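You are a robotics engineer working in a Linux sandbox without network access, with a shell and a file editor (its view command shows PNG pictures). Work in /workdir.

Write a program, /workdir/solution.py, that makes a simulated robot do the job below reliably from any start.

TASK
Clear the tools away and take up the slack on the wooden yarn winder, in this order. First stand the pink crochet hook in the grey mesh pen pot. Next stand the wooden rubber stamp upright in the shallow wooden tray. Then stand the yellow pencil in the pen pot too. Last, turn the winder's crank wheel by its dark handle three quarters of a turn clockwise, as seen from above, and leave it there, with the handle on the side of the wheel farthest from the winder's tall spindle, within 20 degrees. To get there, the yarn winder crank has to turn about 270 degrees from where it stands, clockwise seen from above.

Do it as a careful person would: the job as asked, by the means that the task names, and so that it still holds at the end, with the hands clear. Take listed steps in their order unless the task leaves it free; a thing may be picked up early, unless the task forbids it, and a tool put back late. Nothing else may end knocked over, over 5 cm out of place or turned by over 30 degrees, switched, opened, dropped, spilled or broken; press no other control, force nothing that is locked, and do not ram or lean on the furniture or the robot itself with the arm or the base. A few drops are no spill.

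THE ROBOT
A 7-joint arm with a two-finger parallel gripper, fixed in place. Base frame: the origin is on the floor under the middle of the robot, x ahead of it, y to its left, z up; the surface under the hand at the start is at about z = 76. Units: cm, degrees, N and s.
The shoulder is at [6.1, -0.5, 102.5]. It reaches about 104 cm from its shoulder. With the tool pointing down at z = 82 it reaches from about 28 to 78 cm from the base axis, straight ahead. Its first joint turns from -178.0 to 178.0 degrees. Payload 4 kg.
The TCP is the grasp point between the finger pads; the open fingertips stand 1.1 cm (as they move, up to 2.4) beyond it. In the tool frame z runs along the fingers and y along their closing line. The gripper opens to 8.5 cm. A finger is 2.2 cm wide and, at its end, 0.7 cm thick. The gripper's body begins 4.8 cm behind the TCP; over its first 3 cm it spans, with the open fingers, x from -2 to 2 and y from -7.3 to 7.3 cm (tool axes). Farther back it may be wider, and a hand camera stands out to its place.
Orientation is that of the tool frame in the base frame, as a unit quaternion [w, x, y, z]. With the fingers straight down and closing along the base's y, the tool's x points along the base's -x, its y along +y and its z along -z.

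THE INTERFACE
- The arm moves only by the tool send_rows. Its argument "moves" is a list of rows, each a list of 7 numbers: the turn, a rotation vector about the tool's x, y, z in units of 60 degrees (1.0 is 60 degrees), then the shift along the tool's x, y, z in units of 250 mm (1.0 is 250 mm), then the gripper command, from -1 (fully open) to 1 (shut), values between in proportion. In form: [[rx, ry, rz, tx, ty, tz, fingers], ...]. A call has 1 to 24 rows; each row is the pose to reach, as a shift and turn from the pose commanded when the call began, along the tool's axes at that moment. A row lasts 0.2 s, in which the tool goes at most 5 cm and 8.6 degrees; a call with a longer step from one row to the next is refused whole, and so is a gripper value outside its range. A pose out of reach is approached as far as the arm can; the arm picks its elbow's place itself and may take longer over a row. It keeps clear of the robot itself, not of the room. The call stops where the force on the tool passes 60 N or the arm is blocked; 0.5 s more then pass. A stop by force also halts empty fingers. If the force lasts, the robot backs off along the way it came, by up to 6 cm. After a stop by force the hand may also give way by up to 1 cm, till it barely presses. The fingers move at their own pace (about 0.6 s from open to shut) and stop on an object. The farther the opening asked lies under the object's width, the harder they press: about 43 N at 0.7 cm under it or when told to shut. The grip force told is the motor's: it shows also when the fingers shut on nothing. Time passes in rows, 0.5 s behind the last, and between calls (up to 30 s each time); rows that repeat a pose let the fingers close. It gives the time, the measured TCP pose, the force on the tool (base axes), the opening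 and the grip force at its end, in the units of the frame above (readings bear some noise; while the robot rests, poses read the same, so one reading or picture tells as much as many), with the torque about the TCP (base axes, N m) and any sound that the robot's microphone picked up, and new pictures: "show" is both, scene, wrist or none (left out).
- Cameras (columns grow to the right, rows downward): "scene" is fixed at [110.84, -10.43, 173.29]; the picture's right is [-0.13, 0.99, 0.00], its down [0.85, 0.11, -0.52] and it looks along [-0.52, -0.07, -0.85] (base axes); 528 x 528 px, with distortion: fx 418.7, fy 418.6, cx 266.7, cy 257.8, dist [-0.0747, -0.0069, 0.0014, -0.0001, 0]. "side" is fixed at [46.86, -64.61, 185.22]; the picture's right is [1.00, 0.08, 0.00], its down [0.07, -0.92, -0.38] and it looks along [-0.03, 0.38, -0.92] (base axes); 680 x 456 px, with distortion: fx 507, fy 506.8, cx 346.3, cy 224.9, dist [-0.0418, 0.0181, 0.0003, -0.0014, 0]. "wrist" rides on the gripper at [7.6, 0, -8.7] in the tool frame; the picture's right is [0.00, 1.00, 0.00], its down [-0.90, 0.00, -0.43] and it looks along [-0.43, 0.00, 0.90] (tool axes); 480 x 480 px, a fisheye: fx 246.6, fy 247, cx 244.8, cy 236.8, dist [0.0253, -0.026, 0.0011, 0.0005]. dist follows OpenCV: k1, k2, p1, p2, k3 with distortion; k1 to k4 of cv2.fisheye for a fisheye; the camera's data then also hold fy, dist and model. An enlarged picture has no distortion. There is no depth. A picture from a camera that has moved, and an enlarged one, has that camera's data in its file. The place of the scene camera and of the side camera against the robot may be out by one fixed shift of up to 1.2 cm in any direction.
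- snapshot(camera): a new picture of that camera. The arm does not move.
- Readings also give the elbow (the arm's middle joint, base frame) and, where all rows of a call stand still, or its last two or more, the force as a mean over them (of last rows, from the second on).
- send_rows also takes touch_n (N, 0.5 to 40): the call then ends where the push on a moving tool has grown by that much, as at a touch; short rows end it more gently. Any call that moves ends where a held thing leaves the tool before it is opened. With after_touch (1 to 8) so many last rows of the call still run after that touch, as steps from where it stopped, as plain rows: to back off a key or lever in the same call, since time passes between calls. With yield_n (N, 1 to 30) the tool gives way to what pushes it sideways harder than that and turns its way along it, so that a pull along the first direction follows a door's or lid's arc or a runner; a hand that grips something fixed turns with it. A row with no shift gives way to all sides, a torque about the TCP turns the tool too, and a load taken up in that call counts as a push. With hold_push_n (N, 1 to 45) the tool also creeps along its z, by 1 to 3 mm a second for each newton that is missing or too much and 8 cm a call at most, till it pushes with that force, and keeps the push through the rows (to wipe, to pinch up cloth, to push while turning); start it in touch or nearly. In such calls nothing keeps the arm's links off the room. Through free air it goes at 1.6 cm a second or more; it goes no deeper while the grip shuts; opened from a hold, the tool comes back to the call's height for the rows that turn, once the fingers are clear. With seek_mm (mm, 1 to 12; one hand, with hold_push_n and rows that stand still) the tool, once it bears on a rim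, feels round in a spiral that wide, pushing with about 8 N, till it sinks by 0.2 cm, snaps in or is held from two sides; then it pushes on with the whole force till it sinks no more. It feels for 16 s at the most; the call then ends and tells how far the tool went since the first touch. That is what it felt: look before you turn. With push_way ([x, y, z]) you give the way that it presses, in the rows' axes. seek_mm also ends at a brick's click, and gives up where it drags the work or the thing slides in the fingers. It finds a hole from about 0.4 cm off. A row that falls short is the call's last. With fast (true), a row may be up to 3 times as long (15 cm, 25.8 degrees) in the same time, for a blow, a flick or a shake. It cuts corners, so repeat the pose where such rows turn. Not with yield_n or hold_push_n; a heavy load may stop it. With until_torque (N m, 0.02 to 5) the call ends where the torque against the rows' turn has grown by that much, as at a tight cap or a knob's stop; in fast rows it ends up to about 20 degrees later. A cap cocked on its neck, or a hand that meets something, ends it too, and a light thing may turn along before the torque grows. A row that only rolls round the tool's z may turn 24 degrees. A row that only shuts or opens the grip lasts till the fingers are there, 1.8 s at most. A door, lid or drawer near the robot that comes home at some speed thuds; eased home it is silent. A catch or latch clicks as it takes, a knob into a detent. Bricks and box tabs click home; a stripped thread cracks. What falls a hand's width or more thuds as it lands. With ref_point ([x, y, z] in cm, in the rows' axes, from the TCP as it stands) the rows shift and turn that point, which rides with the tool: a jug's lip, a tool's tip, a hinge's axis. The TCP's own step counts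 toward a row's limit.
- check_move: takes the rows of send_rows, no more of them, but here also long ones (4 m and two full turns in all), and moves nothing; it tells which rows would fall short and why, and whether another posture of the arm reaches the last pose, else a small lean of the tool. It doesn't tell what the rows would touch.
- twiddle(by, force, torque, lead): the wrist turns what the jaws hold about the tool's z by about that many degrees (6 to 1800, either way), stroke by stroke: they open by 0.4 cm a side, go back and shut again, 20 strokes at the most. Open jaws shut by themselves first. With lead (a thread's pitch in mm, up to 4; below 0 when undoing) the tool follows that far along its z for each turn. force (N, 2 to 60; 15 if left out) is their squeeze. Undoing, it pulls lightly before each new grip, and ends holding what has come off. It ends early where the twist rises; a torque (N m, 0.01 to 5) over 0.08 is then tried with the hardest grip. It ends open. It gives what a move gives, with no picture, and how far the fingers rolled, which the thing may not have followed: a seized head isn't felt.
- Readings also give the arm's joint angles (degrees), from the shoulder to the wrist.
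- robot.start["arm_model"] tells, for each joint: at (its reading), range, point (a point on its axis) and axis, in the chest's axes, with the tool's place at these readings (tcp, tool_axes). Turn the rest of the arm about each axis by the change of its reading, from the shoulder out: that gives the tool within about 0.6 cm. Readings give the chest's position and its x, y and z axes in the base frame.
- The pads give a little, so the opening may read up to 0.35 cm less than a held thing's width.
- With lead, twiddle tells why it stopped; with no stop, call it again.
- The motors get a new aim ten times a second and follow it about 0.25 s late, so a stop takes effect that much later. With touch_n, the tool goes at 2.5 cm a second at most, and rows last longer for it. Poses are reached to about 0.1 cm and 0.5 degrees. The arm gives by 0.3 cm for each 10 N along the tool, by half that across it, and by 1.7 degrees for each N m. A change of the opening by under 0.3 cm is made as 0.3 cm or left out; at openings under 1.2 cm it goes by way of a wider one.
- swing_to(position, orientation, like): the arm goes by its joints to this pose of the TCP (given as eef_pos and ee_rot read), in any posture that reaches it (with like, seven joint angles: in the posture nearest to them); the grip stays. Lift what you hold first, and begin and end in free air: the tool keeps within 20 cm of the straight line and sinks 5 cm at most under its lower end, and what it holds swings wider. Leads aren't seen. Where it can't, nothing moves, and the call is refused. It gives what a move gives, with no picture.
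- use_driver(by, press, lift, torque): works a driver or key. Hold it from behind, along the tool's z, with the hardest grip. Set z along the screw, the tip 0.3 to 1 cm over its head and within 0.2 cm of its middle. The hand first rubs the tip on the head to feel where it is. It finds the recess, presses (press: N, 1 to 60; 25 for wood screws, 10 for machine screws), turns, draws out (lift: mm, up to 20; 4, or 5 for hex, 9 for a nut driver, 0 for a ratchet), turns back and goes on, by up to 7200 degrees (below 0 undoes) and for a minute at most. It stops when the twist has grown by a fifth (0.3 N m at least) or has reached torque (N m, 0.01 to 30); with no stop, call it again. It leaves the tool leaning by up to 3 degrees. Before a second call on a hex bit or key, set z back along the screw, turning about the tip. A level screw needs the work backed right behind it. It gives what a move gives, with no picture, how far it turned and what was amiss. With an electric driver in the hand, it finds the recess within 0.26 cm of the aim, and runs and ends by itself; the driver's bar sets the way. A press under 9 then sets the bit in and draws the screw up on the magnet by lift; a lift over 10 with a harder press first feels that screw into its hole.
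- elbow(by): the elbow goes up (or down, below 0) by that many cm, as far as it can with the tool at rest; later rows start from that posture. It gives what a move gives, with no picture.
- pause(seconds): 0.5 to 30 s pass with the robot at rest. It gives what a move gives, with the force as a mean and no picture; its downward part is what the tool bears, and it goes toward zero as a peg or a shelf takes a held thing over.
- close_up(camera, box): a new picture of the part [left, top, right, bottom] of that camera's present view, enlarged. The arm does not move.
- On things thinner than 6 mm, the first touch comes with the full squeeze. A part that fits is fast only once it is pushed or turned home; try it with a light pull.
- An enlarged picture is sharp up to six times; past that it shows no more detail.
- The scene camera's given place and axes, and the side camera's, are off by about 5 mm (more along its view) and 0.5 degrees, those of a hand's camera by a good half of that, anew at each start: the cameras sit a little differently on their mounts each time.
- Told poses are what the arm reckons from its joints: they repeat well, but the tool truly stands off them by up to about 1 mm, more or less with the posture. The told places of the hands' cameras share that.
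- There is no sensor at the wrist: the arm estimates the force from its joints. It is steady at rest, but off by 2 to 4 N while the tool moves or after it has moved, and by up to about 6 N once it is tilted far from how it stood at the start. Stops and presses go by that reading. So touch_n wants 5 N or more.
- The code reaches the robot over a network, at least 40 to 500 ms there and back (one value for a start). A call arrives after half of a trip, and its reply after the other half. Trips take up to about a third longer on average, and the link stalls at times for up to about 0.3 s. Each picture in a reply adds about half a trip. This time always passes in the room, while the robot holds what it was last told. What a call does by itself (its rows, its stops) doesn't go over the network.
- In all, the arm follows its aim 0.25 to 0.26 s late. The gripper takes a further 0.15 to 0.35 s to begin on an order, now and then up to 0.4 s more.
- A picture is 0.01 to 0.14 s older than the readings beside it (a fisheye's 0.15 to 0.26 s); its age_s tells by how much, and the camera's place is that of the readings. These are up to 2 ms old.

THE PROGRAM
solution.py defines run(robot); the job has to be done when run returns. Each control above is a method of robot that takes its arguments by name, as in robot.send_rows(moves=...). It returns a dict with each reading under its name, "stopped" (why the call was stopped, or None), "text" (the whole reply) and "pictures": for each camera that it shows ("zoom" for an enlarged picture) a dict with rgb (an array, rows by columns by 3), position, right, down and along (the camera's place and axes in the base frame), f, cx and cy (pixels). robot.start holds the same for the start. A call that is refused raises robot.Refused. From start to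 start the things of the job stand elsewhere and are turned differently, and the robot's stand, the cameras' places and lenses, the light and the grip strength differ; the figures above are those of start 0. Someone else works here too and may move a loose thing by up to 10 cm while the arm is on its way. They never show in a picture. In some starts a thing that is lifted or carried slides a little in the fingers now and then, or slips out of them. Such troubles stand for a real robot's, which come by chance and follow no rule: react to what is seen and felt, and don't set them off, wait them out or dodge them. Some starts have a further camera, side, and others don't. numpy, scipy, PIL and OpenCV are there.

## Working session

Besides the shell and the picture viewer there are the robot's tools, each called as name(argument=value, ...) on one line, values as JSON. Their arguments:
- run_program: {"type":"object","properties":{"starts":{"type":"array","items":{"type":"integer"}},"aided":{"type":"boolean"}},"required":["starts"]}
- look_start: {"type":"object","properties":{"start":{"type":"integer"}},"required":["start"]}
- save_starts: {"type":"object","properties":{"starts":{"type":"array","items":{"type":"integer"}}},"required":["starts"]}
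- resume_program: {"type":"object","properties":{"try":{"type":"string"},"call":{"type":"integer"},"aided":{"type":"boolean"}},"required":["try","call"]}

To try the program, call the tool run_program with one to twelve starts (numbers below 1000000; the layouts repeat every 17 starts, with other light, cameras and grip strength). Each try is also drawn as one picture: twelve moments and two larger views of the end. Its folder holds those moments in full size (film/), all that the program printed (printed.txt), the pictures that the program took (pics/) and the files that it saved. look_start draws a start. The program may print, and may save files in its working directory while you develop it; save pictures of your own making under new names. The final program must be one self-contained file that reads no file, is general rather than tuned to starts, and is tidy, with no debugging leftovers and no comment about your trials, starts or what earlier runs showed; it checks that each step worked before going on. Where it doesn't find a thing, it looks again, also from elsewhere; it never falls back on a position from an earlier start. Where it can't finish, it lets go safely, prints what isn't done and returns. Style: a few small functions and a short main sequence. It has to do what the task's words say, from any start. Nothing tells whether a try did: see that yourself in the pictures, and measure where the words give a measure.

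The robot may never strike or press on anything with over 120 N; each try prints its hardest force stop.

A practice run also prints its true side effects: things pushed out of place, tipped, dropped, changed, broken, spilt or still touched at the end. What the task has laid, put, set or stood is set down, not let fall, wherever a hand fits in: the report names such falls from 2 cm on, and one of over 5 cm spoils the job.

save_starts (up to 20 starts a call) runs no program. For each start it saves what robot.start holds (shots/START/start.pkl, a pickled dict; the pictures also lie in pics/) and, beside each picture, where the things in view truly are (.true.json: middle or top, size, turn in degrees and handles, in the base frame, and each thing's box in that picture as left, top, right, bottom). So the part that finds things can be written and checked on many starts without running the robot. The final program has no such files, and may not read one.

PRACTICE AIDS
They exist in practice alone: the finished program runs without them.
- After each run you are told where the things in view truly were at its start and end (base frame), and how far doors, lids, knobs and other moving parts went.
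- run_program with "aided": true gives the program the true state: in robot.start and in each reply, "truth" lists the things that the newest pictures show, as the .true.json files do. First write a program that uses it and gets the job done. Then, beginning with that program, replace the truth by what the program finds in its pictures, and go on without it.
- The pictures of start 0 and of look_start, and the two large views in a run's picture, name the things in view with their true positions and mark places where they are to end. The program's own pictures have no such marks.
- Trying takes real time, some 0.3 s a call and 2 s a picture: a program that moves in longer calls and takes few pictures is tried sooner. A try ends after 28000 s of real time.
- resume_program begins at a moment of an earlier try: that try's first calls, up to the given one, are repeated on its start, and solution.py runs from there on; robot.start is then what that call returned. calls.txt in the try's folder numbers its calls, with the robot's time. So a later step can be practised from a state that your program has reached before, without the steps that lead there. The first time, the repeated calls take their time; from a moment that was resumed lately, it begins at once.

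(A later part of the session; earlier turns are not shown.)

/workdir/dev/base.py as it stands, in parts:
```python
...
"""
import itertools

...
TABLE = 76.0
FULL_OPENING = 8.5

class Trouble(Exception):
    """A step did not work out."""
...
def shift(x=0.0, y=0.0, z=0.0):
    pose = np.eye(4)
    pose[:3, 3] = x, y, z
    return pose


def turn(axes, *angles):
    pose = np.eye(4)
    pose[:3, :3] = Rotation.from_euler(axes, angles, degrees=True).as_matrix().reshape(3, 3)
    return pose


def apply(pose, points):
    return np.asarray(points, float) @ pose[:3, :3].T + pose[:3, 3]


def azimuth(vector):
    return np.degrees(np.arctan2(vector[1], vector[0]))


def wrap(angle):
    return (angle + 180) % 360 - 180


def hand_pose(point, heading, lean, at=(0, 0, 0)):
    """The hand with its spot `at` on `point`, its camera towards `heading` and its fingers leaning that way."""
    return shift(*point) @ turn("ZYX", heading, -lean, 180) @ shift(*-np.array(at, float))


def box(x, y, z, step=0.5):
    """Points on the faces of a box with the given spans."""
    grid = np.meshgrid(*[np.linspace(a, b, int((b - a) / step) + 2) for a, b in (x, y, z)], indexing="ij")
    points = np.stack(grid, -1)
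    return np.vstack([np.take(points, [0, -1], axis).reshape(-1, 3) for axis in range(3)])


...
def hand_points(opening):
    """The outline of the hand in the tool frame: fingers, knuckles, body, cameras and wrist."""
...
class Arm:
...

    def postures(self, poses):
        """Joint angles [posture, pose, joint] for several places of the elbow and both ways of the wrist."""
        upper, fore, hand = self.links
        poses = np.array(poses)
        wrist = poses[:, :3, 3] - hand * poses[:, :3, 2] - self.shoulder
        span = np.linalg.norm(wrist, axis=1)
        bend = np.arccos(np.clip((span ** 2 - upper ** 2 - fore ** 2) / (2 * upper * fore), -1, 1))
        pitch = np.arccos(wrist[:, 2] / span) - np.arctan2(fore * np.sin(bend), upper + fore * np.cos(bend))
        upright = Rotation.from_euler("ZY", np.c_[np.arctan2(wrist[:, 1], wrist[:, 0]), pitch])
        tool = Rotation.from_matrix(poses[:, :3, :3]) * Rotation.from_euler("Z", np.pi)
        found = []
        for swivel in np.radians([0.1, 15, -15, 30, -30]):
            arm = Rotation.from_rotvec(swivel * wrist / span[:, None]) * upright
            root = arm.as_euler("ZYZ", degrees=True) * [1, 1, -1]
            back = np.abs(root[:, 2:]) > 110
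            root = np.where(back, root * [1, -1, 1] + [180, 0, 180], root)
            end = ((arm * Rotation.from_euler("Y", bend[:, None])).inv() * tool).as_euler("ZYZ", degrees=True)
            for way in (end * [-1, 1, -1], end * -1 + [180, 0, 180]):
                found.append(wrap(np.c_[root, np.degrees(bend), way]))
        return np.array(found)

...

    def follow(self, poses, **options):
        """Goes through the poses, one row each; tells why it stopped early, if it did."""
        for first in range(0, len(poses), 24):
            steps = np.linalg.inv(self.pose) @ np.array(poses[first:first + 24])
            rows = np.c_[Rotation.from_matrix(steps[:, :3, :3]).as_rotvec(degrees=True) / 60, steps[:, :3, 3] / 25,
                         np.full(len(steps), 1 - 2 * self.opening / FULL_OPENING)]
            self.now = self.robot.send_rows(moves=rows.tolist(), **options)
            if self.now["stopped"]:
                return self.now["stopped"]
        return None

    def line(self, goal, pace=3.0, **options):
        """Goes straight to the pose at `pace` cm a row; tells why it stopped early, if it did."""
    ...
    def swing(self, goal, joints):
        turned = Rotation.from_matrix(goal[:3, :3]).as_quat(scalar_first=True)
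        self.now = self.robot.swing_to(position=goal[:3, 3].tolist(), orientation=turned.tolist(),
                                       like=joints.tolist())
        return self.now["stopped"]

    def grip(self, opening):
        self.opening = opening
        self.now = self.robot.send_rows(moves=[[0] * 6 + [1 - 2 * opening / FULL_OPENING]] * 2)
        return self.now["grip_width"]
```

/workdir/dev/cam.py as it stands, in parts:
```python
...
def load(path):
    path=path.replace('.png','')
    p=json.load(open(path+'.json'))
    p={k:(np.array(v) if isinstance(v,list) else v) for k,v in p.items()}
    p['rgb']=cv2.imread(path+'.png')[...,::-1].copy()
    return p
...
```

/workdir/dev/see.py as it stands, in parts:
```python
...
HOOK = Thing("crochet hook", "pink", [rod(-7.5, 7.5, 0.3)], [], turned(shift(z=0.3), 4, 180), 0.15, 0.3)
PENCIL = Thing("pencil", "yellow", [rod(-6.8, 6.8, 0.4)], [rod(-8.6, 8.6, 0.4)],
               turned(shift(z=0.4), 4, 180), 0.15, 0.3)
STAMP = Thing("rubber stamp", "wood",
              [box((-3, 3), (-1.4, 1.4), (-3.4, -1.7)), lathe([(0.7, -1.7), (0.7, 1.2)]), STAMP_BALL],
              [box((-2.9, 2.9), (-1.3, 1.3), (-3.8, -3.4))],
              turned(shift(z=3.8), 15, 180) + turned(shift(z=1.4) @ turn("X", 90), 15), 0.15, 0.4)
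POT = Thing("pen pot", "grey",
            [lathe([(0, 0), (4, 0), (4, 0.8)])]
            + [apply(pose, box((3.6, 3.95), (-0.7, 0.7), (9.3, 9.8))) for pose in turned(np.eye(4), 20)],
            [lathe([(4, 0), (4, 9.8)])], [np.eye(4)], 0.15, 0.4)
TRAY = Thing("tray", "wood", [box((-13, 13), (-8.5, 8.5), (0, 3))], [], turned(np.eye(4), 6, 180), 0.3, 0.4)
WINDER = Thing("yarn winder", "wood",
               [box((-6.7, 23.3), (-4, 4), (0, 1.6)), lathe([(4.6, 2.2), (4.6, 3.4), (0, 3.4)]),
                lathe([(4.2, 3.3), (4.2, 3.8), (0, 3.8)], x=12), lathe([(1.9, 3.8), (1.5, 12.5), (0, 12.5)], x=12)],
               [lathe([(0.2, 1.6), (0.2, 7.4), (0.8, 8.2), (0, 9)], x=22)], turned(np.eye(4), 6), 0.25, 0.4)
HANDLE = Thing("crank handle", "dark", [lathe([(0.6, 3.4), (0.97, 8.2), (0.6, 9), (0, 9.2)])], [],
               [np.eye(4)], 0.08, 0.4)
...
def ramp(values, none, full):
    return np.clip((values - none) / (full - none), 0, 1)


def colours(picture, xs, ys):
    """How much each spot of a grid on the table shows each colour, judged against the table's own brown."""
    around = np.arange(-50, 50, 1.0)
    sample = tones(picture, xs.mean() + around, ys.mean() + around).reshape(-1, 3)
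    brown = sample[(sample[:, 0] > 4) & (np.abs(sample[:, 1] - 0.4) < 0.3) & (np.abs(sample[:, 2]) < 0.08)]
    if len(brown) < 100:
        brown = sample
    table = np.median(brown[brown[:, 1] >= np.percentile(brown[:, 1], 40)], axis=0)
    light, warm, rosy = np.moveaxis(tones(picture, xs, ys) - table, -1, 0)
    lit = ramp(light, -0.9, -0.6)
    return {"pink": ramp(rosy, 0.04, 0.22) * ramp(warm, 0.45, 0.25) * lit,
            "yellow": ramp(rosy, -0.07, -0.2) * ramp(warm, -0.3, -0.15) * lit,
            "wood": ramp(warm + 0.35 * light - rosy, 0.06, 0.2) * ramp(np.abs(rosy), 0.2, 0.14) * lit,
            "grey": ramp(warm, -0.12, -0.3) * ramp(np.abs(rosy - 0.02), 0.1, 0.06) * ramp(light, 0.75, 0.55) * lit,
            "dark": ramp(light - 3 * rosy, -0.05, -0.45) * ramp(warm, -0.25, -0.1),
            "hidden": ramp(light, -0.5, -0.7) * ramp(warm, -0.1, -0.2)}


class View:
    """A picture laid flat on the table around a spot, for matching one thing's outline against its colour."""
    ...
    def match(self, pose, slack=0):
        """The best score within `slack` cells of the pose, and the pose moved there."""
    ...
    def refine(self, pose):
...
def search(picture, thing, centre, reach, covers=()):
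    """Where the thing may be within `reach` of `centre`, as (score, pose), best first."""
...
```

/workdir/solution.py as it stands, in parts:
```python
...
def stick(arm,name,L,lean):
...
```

```bash
cd /workdir; python3 - <<'E'
import re
s=open('dev/base.py').read()
a=s.index('    def postures(self'); b=s.index('    def follow(self')
s=s[:a]+'''    def pose_at(self, joints):
        """Roughly where the hand is at these joint angles."""
        upper, fore, hand = self.links
        root, bend, end = np.split(joints * [1, 1, -1, 1, -1, 1, -1], [3, 4])
        return (shift(*self.shoulder) @ turn("ZYZ", *root) @ shift(z=upper) @ turn("Y", *bend) @ shift(z=fore)
                @ turn("ZYZ", *end) @ shift(z=hand) @ turn("Z", 180))

    def postures(self, poses):
        """Joint angles [posture, pose, joint] for several places of the elbow and both ways of the wrist."""
        upper, fore, hand = self.links
        wrist = poses[:, :3, 3] - hand * poses[:, :3, 2] - self.shoulder
        span = np.linalg.norm(wrist, axis=1)
        bend = np.arccos(np.clip((span ** 2 - upper ** 2 - fore ** 2) / (2 * upper * fore), -1, 1))
        pitch = np.arccos(wrist[:, 2] / span) - np.arctan2(fore * np.sin(bend), upper + fore * np.cos(bend))
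        upright = Rotation.from_euler("ZY", np.c_[np.arctan2(wrist[:, 1], wrist[:, 0]), pitch])
        tool = Rotation.from_matrix(poses[:, :3, :3]) * Rotation.from_euler("Z", np.pi)
        found = []
        for swivel in np.radians([0.1, 15, -15, 30, -30]):
            arm = Rotation.from_rotvec(swivel * wrist / span[:, None]) * upright
            root = arm.as_euler("ZYZ", degrees=True) * [1, 1, -1]
            root = np.where(np.abs(root[:, 2:]) > 110, root * [1, -1, 1] + [180, 0, 180], root)
            end = ((arm * Rotation.from_euler("Y", bend[:, None])).inv() * tool).as_euler("ZYZ", degrees=True)
            for way in (end * [-1, 1, -1], [180, 0, 180] - end):
                found.append(wrap(np.c_[root, np.degrees(bend), way]))
        return np.array(found)

    def ease(self, paths):
        """For each path of poses, the joint angles to begin it with and its strain: near 0 if easy, 2 at a limit."""
        joints = self.postures(paths.reshape(-1, 4, 4)).reshape(-1, *paths.shape[:2], 7)
        room = np.minimum(joints - self.limits[:, 0], self.limits[:, 1] - joints).min(axis=(2, 3))
        jump = np.abs(np.diff(joints, axis=2, prepend=joints[:, :, :1])).max(axis=(2, 3))
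        travel = np.abs(joints[:, :, 0] - self.now["joint angles"]).max(axis=2)
        strain = np.exp((10 - room) / 8) + (jump / 60) ** 4 + (travel + np.abs(joints[:, :, 0, 2])) / 1000
        strain += 10 * (room < 3)
        return joints[strain.argmin(axis=0), np.arange(len(paths)), 0], strain.min(axis=0)

'''+s[b:]
open('dev/base.py','w').write(s)
s=open('dev/see.py').read()
s=s.replace('''            "hidden":''','''            "clutter": ramp(np.abs(warm) + 2 * np.abs(rosy) + 0.25 * np.abs(light), 0.14, 0.26),
            "hidden":''')
open('dev/see.py','w').write(s)
E
cat > dev/job.py <<'E'


# ---------------------------------------------------------------- grasps and goals

Grasp = collections.namedtuple("Grasp", "cost pose opening")


def yaw_of(pose):
    return azimuth(pose[:3, 0])


def stick_grasps(stick, pose):
    """Leaning grasps near either end, with the fingers' lowest corner on the table; one group for each lean."""
    ends = [pose @ turn("Z", flip) @ shift(2.6 - stick.radius) for flip in (0, 180)]
    return [[Grasp(cost, hand_pose((*end[:2, 3], TABLE), yaw_of(end), lean, at=(-1.1, 0, 2.4)), 3.0) for end in ends]
            for lean, cost in ((25, 0), (15, 0.3), (35, 0.2))]


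def pot_goals(bench, stick):
    """The stick slanting in the pot, with its foot on the floor."""
    floor = shift(*bench.places[POT][:3, 3]) @ shift(z=0.5)
    return [(cost + 0.1 * abs(aside), floor @ turn("Z", yaw) @ shift(slant / 12, aside) @ turn("Y", 90 - slant)
             @ shift(-stick.radius))
            for yaw in range(0, 360, 10) for aside in (0, 1.2, -1.2) for slant, cost in ((20, 0), (10, 0.3))]


def stamp_grasps(_, pose):
    """Grasps of the standing stamp by its ball, or of the lying one by its ball or neck; grouped by lean."""
    ball, neck = apply(pose, [(0, 0, 2.35), (0, 0, -0.3)])
    if pose[2, 2] > 0.5:
        return [[Grasp(lean / 200, hand_pose(ball, heading, lean, at=(0, 0, 0.9)), 5.0) for heading in range(0, 360, 10)]
                for lean in (0, 15, 30, 45)]
    groups = []
    for flip, (spot, opening, leans) in itertools.product((0, 180), ((ball, 4.2, (30, 45)), (neck, 3.6, (0, 15)))):
        for lean in {*leans, *np.negative(leans)}:
            group = []
            for roll in (0, 12, -12, 24, -24):
                hand = shift(*spot) @ turn("ZX", azimuth(pose[:3, 2]) + flip, roll) @ hand_pose((0, 0, 0), 0, lean)
                tips = apply(hand, box((-1.1, 1.1), (-opening / 2 - 0.75, opening / 2 + 0.75), (2.4, 2.4), 9))
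                back = max((TABLE + 0.15 - tips[:, 2].min()) / -hand[2, 2], 1.0)
                group.append(Grasp(abs(roll) / 60 + 5 * max(back - 1.9, 0), hand @ shift(z=-back), opening))
            groups.append(group)
    return groups


def tray_goals(bench, _):
    """The stamp upright in the tray; failing that, lying on open table, the way it can best be taken again."""
    floor = bench.places[TRAY] @ shift(z=0.3)
    goals = [(np.hypot(x / 7, y / 2.5) / 4, floor @ shift(x, y, 3.8) @ turn("Z", yaw))
             for x in (0, -3.5, 3.5, -7, 7) for y in (0, -2.5, 2.5) for yaw in range(0, 360, 15)]
    stamp = bench.places[STAMP]
    if stamp[2, 2] < 0.5:
        others = bench.obstacles(STAMP)
        for other, part in itertools.product((PENCIL, POT, TRAY), np.arange(0.1, 0.8, 0.1)):
            spot = stamp[:3, 3] + part * (bench.places[other] - stamp)[:3, 3]
            crowded = bench.clutter(spot + box((-5, 5), (-5, 5), (0, 0))) + max(12 - others.query(spot)[0], 0) / 4
            goals += [(2 + 3 * crowded, shift(*spot[:2], TABLE + 1.4) @ turn("ZX", azimuth(spot) - 90 + yaw, side)
                       ) for yaw, side in ((0, 90), (180, -90))]
    return goals


# ---------------------------------------------------------------- working at the table

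class Bench:
    """The arm, and where the things were last seen."""

    def __init__(self, robot):
        self.robot, self.arm = robot, Arm(robot)
        self.places, self.load, self.origin, self.picture, self.missed = {}, None, None, None, []
        self.cameras = [camera for camera in ("side", "scene") if camera in robot.start["pictures"]]

    def obstacles(self, *but):
        points = [apply(pose, thing.points) for thing, pose in self.places.items() if thing not in but]
        return cKDTree(np.vstack(points + [np.zeros((1, 3))]))

    def clearance(self, obstacles, points, poses):
        spots = np.vstack([apply(pose, points) for pose in poses])
        return min(obstacles.query(spots, distance_upper_bound=4)[0].min(), 4)

    def clutter(self, points):
        """How much other than bare table the last picture shows under the points, from 0 to 1."""
        xs, ys = [np.arange(low, high + 0.3, 0.3) for low, high in zip(points.min(axis=0)[:2], points.max(axis=0))]
        column, row = np.int32((points[:, :2] - [xs[0], ys[0]]) / 0.3).T
        return colours(self.picture, xs, ys)["clutter"][row, column].mean()

    def choose(self, options, lift=0.0, but=None, load=None):
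        """The cheapest grasp or hand pose that is in reach and clear of things from `lift` above: (cost, it, joints)."""
        paths = np.array([[shift(z=lift * part) @ option.pose for part in (1, 0.7, 0.4, 0.15, 0)] for option in options])
        joints, strain = self.arm.ease(paths)
        costs = strain + [option.cost for option in options]
        obstacles, best = self.obstacles(but), (np.inf, None, None)
        for index in np.argsort(costs):
            if costs[index] >= min(best[0], 20):
                break
            hand = hand_points(options[index].opening)
            gap = self.clearance(obstacles, hand, paths[index])
            if load is not None:
                gap = min(gap, self.clearance(obstacles, load, paths[index, :-1]) + 0.8)
            cost = costs[index] + np.exp((0.9 - gap) / 0.4) + 10 * (apply(paths[index, -1], hand)[:, 2].min() < TABLE - 0.1)
            if cost < best[0]:
                best = cost, options[index], joints[index]
        return best

    def travel(self, goal, joints):
        """Swings to the pose, in an arc high enough for the hand and its load to clear the things."""
        start = np.array(self.arm.now["joint angles"])
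        points = hand_points(self.arm.opening)
        if self.load:
            points = np.vstack([points, apply(self.load[1], self.load[0].points)])
        obstacles, best = self.obstacles(), (-1, None)
        for rise in (0, 6, 12, 20):
            count = int(np.abs(joints - start).max() / 75) + (1 if rise == 0 else 3)
            stops = np.linspace(start, joints, count + 1)
            stops[1:-1, 1] -= rise
            way = [self.arm.pose_at(q) for a, b in zip(stops, stops[1:]) for q in np.linspace(a, b, 9)]
            low = min(apply(pose, points)[:, 2].min() for pose in way) - TABLE - 4
            best = max(best, (min(self.clearance(obstacles, points, way), low, 2.5), stops), key=lambda arc: arc[0])
        for stop in best[1][1:-1]:
            self.check(self.arm.swing(self.arm.pose_at(stop), stop))
        self.check(self.arm.swing(goal, joints))

    @staticmethod
    def check(stopped):
        if stopped:
            raise Trouble(stopped)

    def look_at(self, spot, side=0):
        """Brings the wrist camera over the spot and takes a picture."""
        options = [Grasp(abs(lean - 10) / 100 + abs(yaw) / 200, hand_pose((*spot[:2], TABLE), azimuth(spot) + side + yaw, lean, at=(1.5, 0, away)), self.arm.opening)
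                   for yaw in (0, 30, -30) for lean in (0, 10, 20, 30, 40) for away in ((34,) if self.load else (27,))]
        cost, option, joints = self.choose(options)
        if cost > 8:
            return False
        self.travel(option.pose, joints)
        self.snap()
        return True

    def snap(self):
        self.picture = self.robot.snapshot(camera="wrist")["pictures"]["wrist"]

    def find(self, picture, thing, centre, reach):
        """The poses at which the picture shows the thing, best first."""
        covers = [(cover, self.places[cover]) for cover in (WINDER, TRAY) if cover in self.places and thing is STAMP]
        found = [(score, pose) for score, pose in search(picture, thing, centre, reach, covers) if score > thing.least]
        if thing is WINDER and found:
            view = View(picture, thing, found[0][1][:2, 3], 45, thing.cell)
            found = [found[0], view.refine(found[0][1] @ shift(16.6) @ turn("Z", 180))]
            found.sort(key=lambda match: -match[0] - find_handle(picture, match[1])[0])
        return [pose for _, pose in found]

    def spot(self, thing, centre, reach=12):
        """Notes where the last wrist picture shows the thing; tells whether it does."""
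        found = self.find(self.picture, thing, centre, reach)
        if found:
            self.places[thing] = found[0]
        return bool(found)

    def hints(self, thing):
        """Spots to look for the thing: where it was last, where the fixed cameras show it, then all over the table."""
        if thing in self.places:
            yield apply(self.places[thing], thing.points).mean(axis=0), 0
        for camera in self.cameras:
            picture = self.robot.snapshot(camera=camera)["pictures"][camera]
            for pose in self.find(picture, thing, (20, 0), 90)[:1]:
                yield apply(pose, thing.points).mean(axis=0), 0
        known = [pose[:3, 3] for pose in self.places.values()] or [self.arm.pose[:3, 3]]
        middle = np.mean(known, axis=0)
        for radius, yaw in itertools.product((70, 48), (0, -20, 20, -40, 40)):
            yield apply(turn("Z", azimuth(middle) + yaw), (radius, 0, TABLE)), yaw

    def locate(self, thing):
        """Finds the thing and ends with a close look at it from above."""
        for spot, side in self.hints(thing):
            if self.look_at(spot, side) and self.spot(thing, spot, 18):
                middle = apply(self.places[thing], thing.points).mean(axis=0)
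                if np.hypot(*(middle - spot)[:2]) < 6 or self.look_at(middle) and self.spot(thing, middle):
                    return
        raise Trouble(f"the {thing.name} was not found")

    def survey(self):
        for camera in reversed(self.cameras):
            for thing in (WINDER, TRAY, POT, HOOK, PENCIL, STAMP):
                if thing not in self.places:
                    self.places.update({thing: pose for pose in self.find(self.robot.start["pictures"][camera], thing, (20, 0), 90)[:1]})

    def stays(self, thing):
        """Looks at the thing again from where the hand is; tells whether it still is where it was."""
        before = self.places[thing]
        self.snap()
        if not self.spot(thing, before[:2, 3]):
            return False
        now = cKDTree(apply(self.places[thing], thing.points))
        return now.query(apply(before, thing.points))[0].max() < 1.0

    def placement(self, thing, held, goals, opening):
        options = [Grasp(cost, goal @ np.linalg.inv(held), opening) for cost, goal in goals]
        return self.choose(options, LIFT, thing, apply(held, thing.points))

    def plan(self, thing, grasps, goals):
        """The grasp that is best both for taking the thing and for setting it down, and the joint angles for it."""
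        pose, plans = self.places[thing], []
        for group in grasps(thing, pose):
            group = [grasp._replace(cost=grasp.cost + self.risk(grasp)) for grasp in group]
            cost, grasp, joints = self.choose(group, LIFT, thing)
            if cost < 10:
                cost += self.placement(thing, np.linalg.inv(grasp.pose) @ pose, goals, grasp.opening)[0]
                plans.append((cost, grasp, joints))
        cost, grasp, joints = min(plans + [(12, None, None)], key=lambda plan: plan[0])
        if grasp is None:
            raise Trouble(f"there is no safe way to take the {thing.name}")
        return grasp, joints

    def risk(self, grasp):
        """The cost of setting the fingertips down on clutter, or as in a try that missed."""
        tip = box((-1.1, 1.1), (grasp.opening / 2, grasp.opening / 2 + 0.75), (2.4, 2.4))
        tips = apply(grasp.pose, np.vstack([tip, tip * [1, -1, 1]]))
        again = sum(np.abs(grasp.pose - pose).max() < 1 for pose in self.missed)
        return again + self.clutter(tips) * (tips[:, 2].min() < TABLE + 2)

    def pick(self, thing, grasps, goals):
        for _ in range(3):
            self.locate(thing)
            grasp, joints = self.plan(thing, grasps, goals(self, thing))
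            self.arm.grip(grasp.opening)
            self.travel(shift(z=LIFT) @ grasp.pose, joints)
            seen = self.places[thing]
            if self.stays(thing):
                break
        else:
            raise Trouble(f"the {thing.name} is not where it was seen")
        held = np.linalg.inv(grasp.pose) @ seen
        self.check(self.arm.line(shift(z=5) @ grasp.pose))
        on_table = thing is not STAMP
        touched = self.arm.line(shift(z=-0.4 * on_table) @ grasp.pose, pace=0.5, touch_n=6)
        if self.arm.pose[2, 3] > grasp.pose[2, 3] + 0.5:
            self.missed.append(grasp.pose)
            raise Trouble(f"the fingers met something beside the {thing.name}")
        if touched:
            self.arm.line(shift(z=0.1) @ self.arm.pose)
        if self.arm.grip(0) < 0.2:
            self.missed.append(grasp.pose)
            raise Trouble(f"the fingers closed beside the {thing.name}")
        self.load, self.origin = (thing, held, grasp.opening), self.places.pop(thing)
        self.carry_on(self.arm.line(shift(z=2) @ self.arm.pose, pace=0.7))
        self.carry_on(self.arm.line(shift(z=LIFT) @ grasp.pose))

    def carry_on(self, stopped):
        if self.arm.now["grip_width"] < 0.2:
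            raise Trouble(f"the {self.load[0].name} slipped out")
        self.check(stopped)

    def put(self, target, goals):
        thing, held, opening = self.load
        for _ in range(3):
            self.places[thing] = self.origin
            cost, option, joints = self.placement(thing, held, goals(self, thing), opening)
            del self.places[thing]
            if cost > 12:
                raise Trouble(f"there is no safe way to set the {thing.name} down")
            self.travel(shift(z=LIFT) @ option.pose, joints)
            self.carry_on(None)
            if option.cost >= 2 or self.stays(target):
                return self.set_down(option.pose)
            self.locate(target)
        raise Trouble(f"the {target.name} is not where it was seen")

    def set_down(self, pose):
        thing, held, opening = self.load
        self.carry_on(self.arm.line(shift(z=3) @ pose, pace=1.5))
        self.arm.line(shift(z=-0.6) @ pose, pace=0.4, touch_n=5)
        self.places[thing], self.load = self.arm.pose @ held, None
        self.arm.grip(opening)
        self.check(self.arm.line(shift(z=3) @ self.arm.pose @ shift(z=-3), pace=1))
        self.check(self.arm.line(shift(z=LIFT) @ pose))

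    def let_go(self):
        """Puts back what the hand holds, opens it and lifts it clear."""
        if self.load and self.arm.now["grip_width"] < 0.2:
            self.places[self.load[0]], self.load = shift(*self.arm.pose[:2, 3], TABLE), None
        if self.load:
            pose = self.origin @ np.linalg.inv(self.load[1])
            self.rise()
            self.travel(shift(z=LIFT) @ pose, self.choose([Grasp(0, pose, 0)], LIFT)[2])
            self.set_down(pose)
        if self.arm.opening < 3:
            self.arm.grip(4)
        self.rise()

    def rise(self):
        pose = self.arm.pose
        if pose[2, 3] < TABLE + LIFT:
            self.arm.line(shift(z=TABLE + LIFT + 2 - pose[2, 3]) @ pose, pace=2)


def find_handle(picture, winder):
    """How clearly the picture shows the crank's handle, and at what angle from the spindle's side, anticlockwise."""
    view = View(picture, HANDLE, winder[:2, 3], 25, 0.12)
    scores = [view.match(winder @ turn("Z", angle) @ shift(CRANK), 2)[0] for angle in range(0, 360, 6)]
    score, pose = view.refine(winder @ turn("Z", 6 * np.argmax(scores)) @ shift(CRANK))
    spot = (np.linalg.inv(winder) @ pose)[:2, 3]
    return score * (abs(np.hypot(*spot) - CRANK) < 1), azimuth(spot)


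# ---------------------------------------------------------------- the steps

def in_pot(bench, stick):
    """Whether a look into the pot shows the stick standing in it."""
    bench.locate(POT)
    pot = shift(*bench.places[POT][:3, 3])
    view = View(bench.picture, stick, pot[:2, 3], 25, stick.cell)
    leaning = [pot @ turn("Z", yaw) @ shift(foot, 0, 0.6) @ turn("Y", azimuth((foot + 3.3, 9.2))) @ shift(-stick.radius)
               for yaw in range(0, 360, 6) for foot in (3.2, 2, 0.5)]
    score, pose = max((view.match(pose, 8) for pose in leaning), key=lambda match: match[0])
    if score > stick.least:
        bench.places[stick] = pose
    return score > stick.least


def stand_in_pot(bench, stick):
    bench.locate(POT)
    bench.pick(stick, stick_grasps, pot_goals)
    bench.put(POT, pot_goals)
    return in_pot(bench, stick)


def stand_stamp(bench):
    bench.locate(TRAY)
    bench.locate(WINDER)
    bench.pick(STAMP, stamp_grasps, tray_goals)
    bench.put(TRAY, tray_goals)
    bench.look_at(bench.places[STAMP][:3, 3])
    return bench.places[STAMP][2, 2] > 0.5


def crank_stroke(bench, start, sweep):
    """Takes the handle lightly and leads it `sweep` degrees clockwise round the wheel's axis."""
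    arm, winder = bench.arm, bench.places[WINDER]
    arc = [apply(winder @ turn("Z", angle), (CRANK, 0, 7.6)) for angle in np.linspace(start, start - sweep, int(abs(sweep) / 6) + 2)]
    choices = []
    for heading, lean in itertools.product(range(-60, 61, 20), (0, 10, 20, 30, 40)):
        way = [hand_pose(spot, azimuth(winder[:2, 3]) + heading, lean, at=(0, 0, 1)) for spot in arc]
        path = [shift(z=LIFT) @ way[0], *way, shift(z=LIFT) @ way[-1]]
        (joints,), (strain,) = arm.ease(np.array([path]))
        gap = bench.clearance(bench.obstacles(), hand_points(4.5), path)
        choices.append((strain + lean / 100 + np.exp((0.9 - gap) / 0.4), joints, path))
    cost, joints, path = min(choices, key=lambda choice: choice[0])
    if cost > 8:
        raise Trouble("the crank is out of reach")
    arm.grip(4.5)
    bench.travel(path[0], joints)
    bench.check(arm.line(shift(z=4) @ path[1]))
    bench.check(arm.line(path[1], pace=0.5, touch_n=8))
    arm.grip(1.6)
    push = np.dot(arm.now["ft_force"], arm.pose[:3, 1])
    bench.check(arm.follow([pose @ shift(y=np.clip(push / 50, -0.5, 0.5)) for pose in path[1:-1]]))
    arm.grip(4.5)
    bench.check(arm.line(path[-1], pace=2))


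def turn_crank(bench):
    left = 270
    for _ in range(8):
        bench.locate(WINDER)
        score, angle = find_handle(bench.picture, bench.places[WINDER])
        if score < HANDLE.least:
            raise Trouble("the crank's handle was not found")
        left += wrap(angle - 180 - left)
        if abs(left) < 7:
            return True
        sweep = left / np.ceil(abs(left) / 105)
        crank_stroke(bench, angle, sweep)
        left -= sweep
    return False


def attempt(bench, step):
    for _ in range(5):
        try:
            if step(bench):
                return True
        except (Trouble, bench.robot.Refused) as trouble:
            print(trouble)
            bench.let_go()
    return False


def run(robot):
    bench = Bench(robot)
    bench.survey()
    steps = [("stand the crochet hook in the pen pot", lambda bench: stand_in_pot(bench, HOOK)),
             ("stand the stamp in the tray", stand_stamp),
             ("stand the pencil in the pen pot", lambda bench: stand_in_pot(bench, PENCIL)),
             ("turn the crank", turn_crank)]
    while steps and attempt(bench, steps[0][1]):
        steps.pop(0)
    print("Not done: " + "; ".join(name for name, _ in steps) if steps else "Done.")
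E
sed -i 's/^import itertools/import collections\nimport itertools/; s/^FULL_OPENING = 8.5/FULL_OPENING = 8.5\nLIFT = 15.0\nCRANK = 3.6/' dev/base.py
cat > dev/debug.py <<'E'


# ---- development logging
_run = run
def run(robot):
    import time, json
    log = open('log.txt', 'w')
    state = {'last': {}, 'n': 0, 'bench': None}
    def say(*a):
        print(*a, file=log, flush=True)
    np.set_printoptions(precision=2, suppress=True, linewidth=200)
    class Spy:
        start, Refused = robot.start, robot.Refused
        def __getattr__(self, name):
            def call(**k):
                state['n'] += 1
                try:
                    r = getattr(robot, name)(**k)
                except robot.Refused as e:
                    say(state['n'], name, 'REFUSED', e); raise
                if name in ('send_rows', 'swing_to'):
                    say(state['n'], name[:5], r['t'], r['eef_pos'], 'F', r['ft_force'], 'w', r['grip_width'], r['gripper_force'], 'q', [round(x) for x in r['joint angles']], (r['stopped'] or '')[:160], r.get('sound', '') or '')
                    extra = [l for l in r['text'].split('\n') if l.split(':')[0] not in ('t','eef_pos','ee_rot','ft_force','mean force','torque','grip_width','gripper_force','joint angles','elbow','chest position','chest axes') and not l.startswith(('joints allow','stopped'))]
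                    if extra: say('      TEXT', extra)
                else:
                    say(state['n'], name, k.get('camera'))
                for t in r.get('truth') or []:
                    key = t['name'] + ('_top' if 'top' in t else '')
                    c = np.array(t.get('centre', t.get('top')))
                    old = state['last'].get(key); b = state['bench']
                    state['last'][key] = t
                    if b and b.load and b.load[0].name == key:
                        P = shift(*r['eef_pos']) if 'eef_pos' in r else None
                        if P is None: P = b.arm.pose
                        else: P[:3, :3] = Rotation.from_quat(r['ee_rot'], scalar_first=True).as_matrix()
                        say('      inhand', key, P[:3, :3].T @ (c - P[:3, 3]) - b.load[1][:3, 3], t['tilt'], t['foot_top_z'])
                    elif old and key in ('crochet hook', 'pencil', 'rubber stamp', 'pot_top', 'wooden tray_top') and np.abs(np.array(old.get('centre', old.get('top'))) - c).max() > .25:
                        say('      MOVED', key, old.get('centre', old.get('top')), '->', c, t.get('yaw'), t.get('tilt'))
                    elif old and key == 'yarn winder crank' and old['now'] != t['now']:
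                        say('      crank', t['now'])
                if r.get('pictures') and r.get('truth'):
                    json.dump(list(state['last'].values()), open(f"truth_{state['n']:03d}.json", 'w'))
                return r
            return call
    for t in robot.start.get('truth') or []:
        state['last'][t['name'] + ('_top' if 'top' in t else '')] = t
    def spy(owner, name, show):
        old = getattr(owner, name) if owner else globals()[name]
        def new(*a, **k):
            t0 = time.process_time(); r = old(*a, **k); s = show(r, *a, **k)
            if s: say('    ', name, s, f'({time.process_time()-t0:.1f}s)')
            return r
        setattr(owner, name, new) if owner else globals().__setitem__(name, new)
    def show_search(r, picture, thing, *a, **k):
        key = {'pen pot': 'pot_top', 'tray': 'wooden tray_top', 'yarn winder': 'yarn winder crank'}.get(thing.name, thing.name)
        t = state['last'].get(key)
        if not r: return thing.name + ' none'
        err = '' if not t else r[0][1][:2, 3] - np.array(t.get('pivot', t.get('centre', t.get('top'))))[:2]
        return f"{thing.name} {r[0][0]:.2f} {r[0][1][:3,3]} yaw {azimuth(r[0][1][:3,0]):.0f} up {r[0][1][2,2]:.1f} err {err}"
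    def hp(P): return f"{P[:3,3]} head {azimuth(P[:3,1])+90:.0f} lean {np.degrees(np.arcsin(P[2,0])):.0f} roll {np.degrees(np.arcsin(P[2,1])):.0f}"
    if not globals().get('_spied'):
        globals()['_spied'] = True
        spy(None, 'search', show_search)
        spy(None, 'find_handle', lambda r, *a: f'{r[0]:.2f} {r[1]:.1f}')
        spy(None, 'in_pot', lambda r, *a: str(r))
        spy(Bench, '__init__', lambda r, b, *a: state.update(bench=b))
        spy(Bench, 'plan', lambda r, *a: f'{hp(r[0].pose)} cost {r[0].cost:.2f} q {r[1].round()}')
        spy(Bench, 'set_down', lambda r, b, P: hp(P))
    _run(Spy())
E
cat > dev/build.sh <<'E'
#!/bin/bash
cd /workdir; cat dev/base.py dev/see.py dev/job.py > dev/final.py
if [ "$1" = final ]; then cp dev/final.py solution.py; else cat dev/final.py dev/debug.py > solution.py; fi
python3 -c "import solution"
E
chmod +x dev/build.sh; dev/build.sh
cat > dev/lib.py <<'E'
exec(open('/workdir/dev/base.py').read()+open('/workdir/dev/see.py').read()+open('/workdir/dev/job.py').read())
E
python3 - <<'E'
import sys,os; sys.path.insert(0,'dev')
from lib import *; from truth import start
class R: pass
for s in sorted(map(int,os.listdir('shots'))):
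    r=R(); r.start=start(s); a=Arm(r); q=np.array(r.start['joint angles'])
    if abs(q[2])>45: print(s,q,(a.pose_at(q)-a.pose)[:3,3].round(1),np.abs((a.pose_at(q)-a.pose)[:3,:3]).max().round(3))
E
```

```text
4 [118.9 -44.1  80.4  91.1  43.6  95.8 143.3] [-0.4 -1.3 -0.8] 0.001
10 [-42.6  29.7 -77.7  83.9  29.   89.2 146.1] [ 1.4 -0.1 -0.6] 0.002
13 [-42.6  48.4 -88.5  85.3  48.6  91.9 137.2] [ 1.4  0.3 -0.9] 0.001
21 [-29.3  35.3 -52.3  80.8  28.   77.3 156.1] [ 0.9 -0.1 -0.5] 0.002
25 [-27.6  24.7 -63.8  89.7  22.4  79.7 141.8] [ 1.2 -0.  -0.5] 0.001
29 [124.8 -41.8  81.4  93.7  41.4  92.9 136.3] [-0.2 -1.4 -0.8] 0.002
5003 [  44.2   37.4   85.5   91.9  -37.4   85.6 -136.6] [-1.5  0.   0.7] 0.002
```

run_program(starts=[9], aided=true)

```text
start 9: the program ran to its end; ended at 97 s after 21 calls; force stops 0; side effects: none; picture: runs/006_start9/film.png
truly, at the start (base frame, cm): crochet hook middle [39.8, 9.1, 76.3], turned -164.0 degrees; pot top [60.6, 35.4, 76.4], turned -154.0 degrees; rubber stamp middle [61.0, 20.5, 79.8], turned 163.0 degrees; wooden tray top [50.5, 64.5, 76.3], turned -153.0 degrees; pencil middle [42.4, -6.0, 76.4], turned 134.0 degrees; yarn winder crank middle [82.1, -5.5, 79.4], turned to 0.0 degrees (shut 0.0, open 360.0); pen pot middle [60.6, 35.4, 80.9], turned -154.0 degrees; wooden tray middle [50.5, 64.5, 77.5], turned -153.0 degrees
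truly, at the end (base frame, cm): crochet hook middle [39.8, 9.1, 76.3], turned -164.0 degrees; pot top [60.6, 35.4, 76.4], turned -154.0 degrees; rubber stamp middle [61.0, 20.5, 79.8], turned 163.0 degrees; wooden tray top [50.5, 64.5, 76.3], turned -153.0 degrees; pencil middle [42.4, -6.0, 76.4], turned 134.0 degrees; yarn winder crank middle [82.1, -5.5, 79.4], turned to 0.0 degrees (shut 0.0, open 360.0); index card middle [62.5, 9.5, 76.1], turned -87.0 degrees; ink pad middle [66.5, -5.0, 76.8], turned -90.0 degrees; pen pot middle [60.6, 35.4, 80.9], turned -154.0 degrees
truly, parts that move: yarn winder crank turns from 0 (shut) to 360 (open) degrees: 0 at the start, 0 to 0 on the way, 0 at the end; yarn winder spindle turns from 0 (shut) to 360 (open) degrees: 0 at the start, 0 to 0 on the way, 0 at the end
there is no safe way to take the crochet hook
there is no safe way to take the crochet hook
there is no safe way to take the crochet hook
there is no safe way to take the crochet hook
there is no safe way to take the crochet hook
Not done: stand the crochet hook in the pen pot; stand the stamp in the tray; stand the pencil in the pen pot; turn the crank
```

```bash
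cd /workdir; ls; ls dev runs; cat dev/base.py
```

```text
dev
pics
runs
shots
solution.py
start0
dev:
a.png
base.py
build.sh
cam.py
colstat.py
debug.py
exp1.py
featview.py
final.py
job.py
lib.py
m_arm.py
m_scene0.png
m_scene1.png
m_side0.png
m_side1.png
m_wrist0.png
m_wrist1.png
mont.py
see.py
t_see.py
truth.py

runs:
003_start14
003_start9
004_start9
005_start9
006_start9
"""Stands the crochet hook and the pencil in the pen pot and the stamp in the tray, then turns the winder's crank.

Lengths are in cm and angles in degrees; a pose is a 4 x 4 matrix in the base frame.
"""
import collections
import itertools

import cv2
import numpy as np
from scipy.optimize import minimize
from scipy.spatial import ConvexHull, cKDTree
from scipy.spatial.transform import Rotation

TABLE = 76.0
FULL_OPENING = 8.5
LIFT = 15.0
CRANK = 3.6


class Trouble(Exception):
    """A step did not work out."""


# ---------------------------------------------------------------- geometry

def shift(x=0.0, y=0.0, z=0.0):
    pose = np.eye(4)
    pose[:3, 3] = x, y, z
    return pose


def turn(axes, *angles):
    pose = np.eye(4)
    pose[:3, :3] = Rotation.from_euler(axes, angles, degrees=True).as_matrix().reshape(3, 3)
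    return pose


def apply(pose, points):
    return np.asarray(points, float) @ pose[:3, :3].T + pose[:3, 3]


def azimuth(vector):
    return np.degrees(np.arctan2(vector[1], vector[0]))


def wrap(angle):
    return (angle + 180) % 360 - 180


def hand_pose(point, heading, lean, at=(0, 0, 0)):
    """The hand with its spot `at` on `point`, its camera towards `heading` and its fingers leaning that way."""
    return shift(*point) @ turn("ZYX", heading, -lean, 180) @ shift(*-np.array(at, float))


def box(x, y, z, step=0.5):
    """Points on the faces of a box with the given spans."""
    grid = np.meshgrid(*[np.linspace(a, b, int((b - a) / step) + 2) for a, b in (x, y, z)], indexing="ij")
    points = np.stack(grid, -1)
    return np.vstack([np.take(points, [0, -1], axis).reshape(-1, 3) for axis in range(3)])


def lathe(profile, x=0.0, y=0.0, step=0.5):
    """Points on an upright round shape with the given (radius, height) profile."""
    rings = np.vstack([np.linspace(a, b, int(np.hypot(*np.subtract(b, a)) / step) + 2)
                       for a, b in zip(profile, profile[1:])])
    around = np.linspace(0, 2 * np.pi, max(12, int(2 * np.pi * rings[:, 0].max() / step)), endpoint=False)
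    return np.vstack([np.c_[x + r * np.cos(around), y + r * np.sin(around), 0 * around + z] for r, z in rings])


def hand_points(opening):
    """The outline of the hand in the tool frame: fingers, knuckles, body, cameras and wrist."""
    pad = opening / 2
    finger = np.vstack([box((-1.1, 1.1), (pad, pad + 0.75), (-1.4, 2.4)),
                        box((-1.4, 1.4), (pad, pad + 3.0), (-4.5, -1.4), 1),
                        box((-2, 2), (2, pad / 2 + 5.4), (-9, -4.5), 1)])
    return np.vstack([finger, finger * [1, -1, 1], box((-5.3, 9.7), (-1.7, 1.7), (-12, -8), 1),
                      box((0, 7.7), (-4.5, 4.5), (-16.5, -13), 1.5),
                      lathe([(0, -4.8), (2, -4.8), (3.8, -9.8), (3.8, -24), (6, -27), (6, -35)], step=1.5)])


# ---------------------------------------------------------------- the arm

class Arm:
    def __init__(self, robot):
        self.robot, self.now, self.opening = robot, robot.start, FULL_OPENING
        model = robot.start["arm_model"]
        joints = np.array(model["point"] + [model["tcp"]]) + robot.start["chest position"]
        self.shoulder = np.append(joints[0, :2], joints[1, 2])
        self.links = np.linalg.norm(np.diff(joints[[1, 3, 5, 7]], axis=0), axis=1)
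        self.limits = np.array(model["range"])

    @property
    def pose(self):
        pose = shift(*self.now["eef_pos"])
        pose[:3, :3] = Rotation.from_quat(self.now["ee_rot"], scalar_first=True).as_matrix()
        return pose

    def pose_at(self, joints):
        """Roughly where the hand is at these joint angles."""
        upper, fore, hand = self.links
        root, bend, end = np.split(joints * [1, 1, -1, 1, -1, 1, -1], [3, 4])
        return (shift(*self.shoulder) @ turn("ZYZ", *root) @ shift(z=upper) @ turn("Y", *bend) @ shift(z=fore)
                @ turn("ZYZ", *end) @ shift(z=hand) @ turn("Z", 180))

    def postures(self, poses):
        """Joint angles [posture, pose, joint] for several places of the elbow and both ways of the wrist."""
        upper, fore, hand = self.links
        wrist = poses[:, :3, 3] - hand * poses[:, :3, 2] - self.shoulder
        span = np.linalg.norm(wrist, axis=1)
        bend = np.arccos(np.clip((span ** 2 - upper ** 2 - fore ** 2) / (2 * upper * fore), -1, 1))
        pitch = np.arccos(wrist[:, 2] / span) - np.arctan2(fore * np.sin(bend), upper + fore * np.cos(bend))
        upright = Rotation.from_euler("ZY", np.c_[np.arctan2(wrist[:, 1], wrist[:, 0]), pitch])
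        tool = Rotation.from_matrix(poses[:, :3, :3]) * Rotation.from_euler("Z", np.pi)
        found = []
        for swivel in np.radians([0.1, 15, -15, 30, -30]):
            arm = Rotation.from_rotvec(swivel * wrist / span[:, None]) * upright
            root = arm.as_euler("ZYZ", degrees=True) * [1, 1, -1]
            root = np.where(np.abs(root[:, 2:]) > 110, root * [1, -1, 1] + [180, 0, 180], root)
            end = ((arm * Rotation.from_euler("Y", bend[:, None])).inv() * tool).as_euler("ZYZ", degrees=True)
            for way in (end * [-1, 1, -1], [180, 0, 180] - end):
                found.append(wrap(np.c_[root, np.degrees(bend), way]))
        return np.array(found)

    def ease(self, paths):
        """For each path of poses, the joint angles to begin it with and its strain: near 0 if easy, 2 at a limit."""
        joints = self.postures(paths.reshape(-1, 4, 4)).reshape(-1, *paths.shape[:2], 7)
        room = np.minimum(joints - self.limits[:, 0], self.limits[:, 1] - joints).min(axis=(2, 3))
        jump = np.abs(np.diff(joints, axis=2, prepend=joints[:, :, :1])).max(axis=(2, 3))
        travel = np.abs(joints[:, :, 0] - self.now["joint angles"]).max(axis=2)
        strain = np.exp((10 - room) / 8) + (jump / 60) ** 4 + (travel + np.abs(joints[:, :, 0, 2])) / 1000
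        strain += 10 * (room < 3)
        return joints[strain.argmin(axis=0), np.arange(len(paths)), 0], strain.min(axis=0)

    def follow(self, poses, **options):
        """Goes through the poses, one row each; tells why it stopped early, if it did."""
        for first in range(0, len(poses), 24):
            steps = np.linalg.inv(self.pose) @ np.array(poses[first:first + 24])
            rows = np.c_[Rotation.from_matrix(steps[:, :3, :3]).as_rotvec(degrees=True) / 60, steps[:, :3, 3] / 25,
                         np.full(len(steps), 1 - 2 * self.opening / FULL_OPENING)]
            self.now = self.robot.send_rows(moves=rows.tolist(), **options)
            if self.now["stopped"]:
                return self.now["stopped"]
        return None

    def line(self, goal, pace=3.0, **options):
        """Goes straight to the pose at `pace` cm a row; tells why it stopped early, if it did."""
        start = self.pose
        way = goal[:3, 3] - start[:3, 3]
        twist = Rotation.from_matrix(start[:3, :3].T @ goal[:3, :3]).as_rotvec()
        count = int(max(np.linalg.norm(way) / pace, np.degrees(np.linalg.norm(twist)) / 6)) + 1
        poses = [shift(*way * part) @ start for part in np.arange(1, count + 1) / count]
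        for number, pose in enumerate(poses, 1):
            pose[:3, :3] = start[:3, :3] @ Rotation.from_rotvec(twist * number / count).as_matrix()
        return self.follow(poses, **options)

    def swing(self, goal, joints):
        turned = Rotation.from_matrix(goal[:3, :3]).as_quat(scalar_first=True)
        self.now = self.robot.swing_to(position=goal[:3, 3].tolist(), orientation=turned.tolist(),
                                       like=joints.tolist())
        return self.now["stopped"]

    def grip(self, opening):
        self.opening = opening
        self.now = self.robot.send_rows(moves=[[0] * 6 + [1 - 2 * opening / FULL_OPENING]] * 2)
        return self.now["grip_width"]
```

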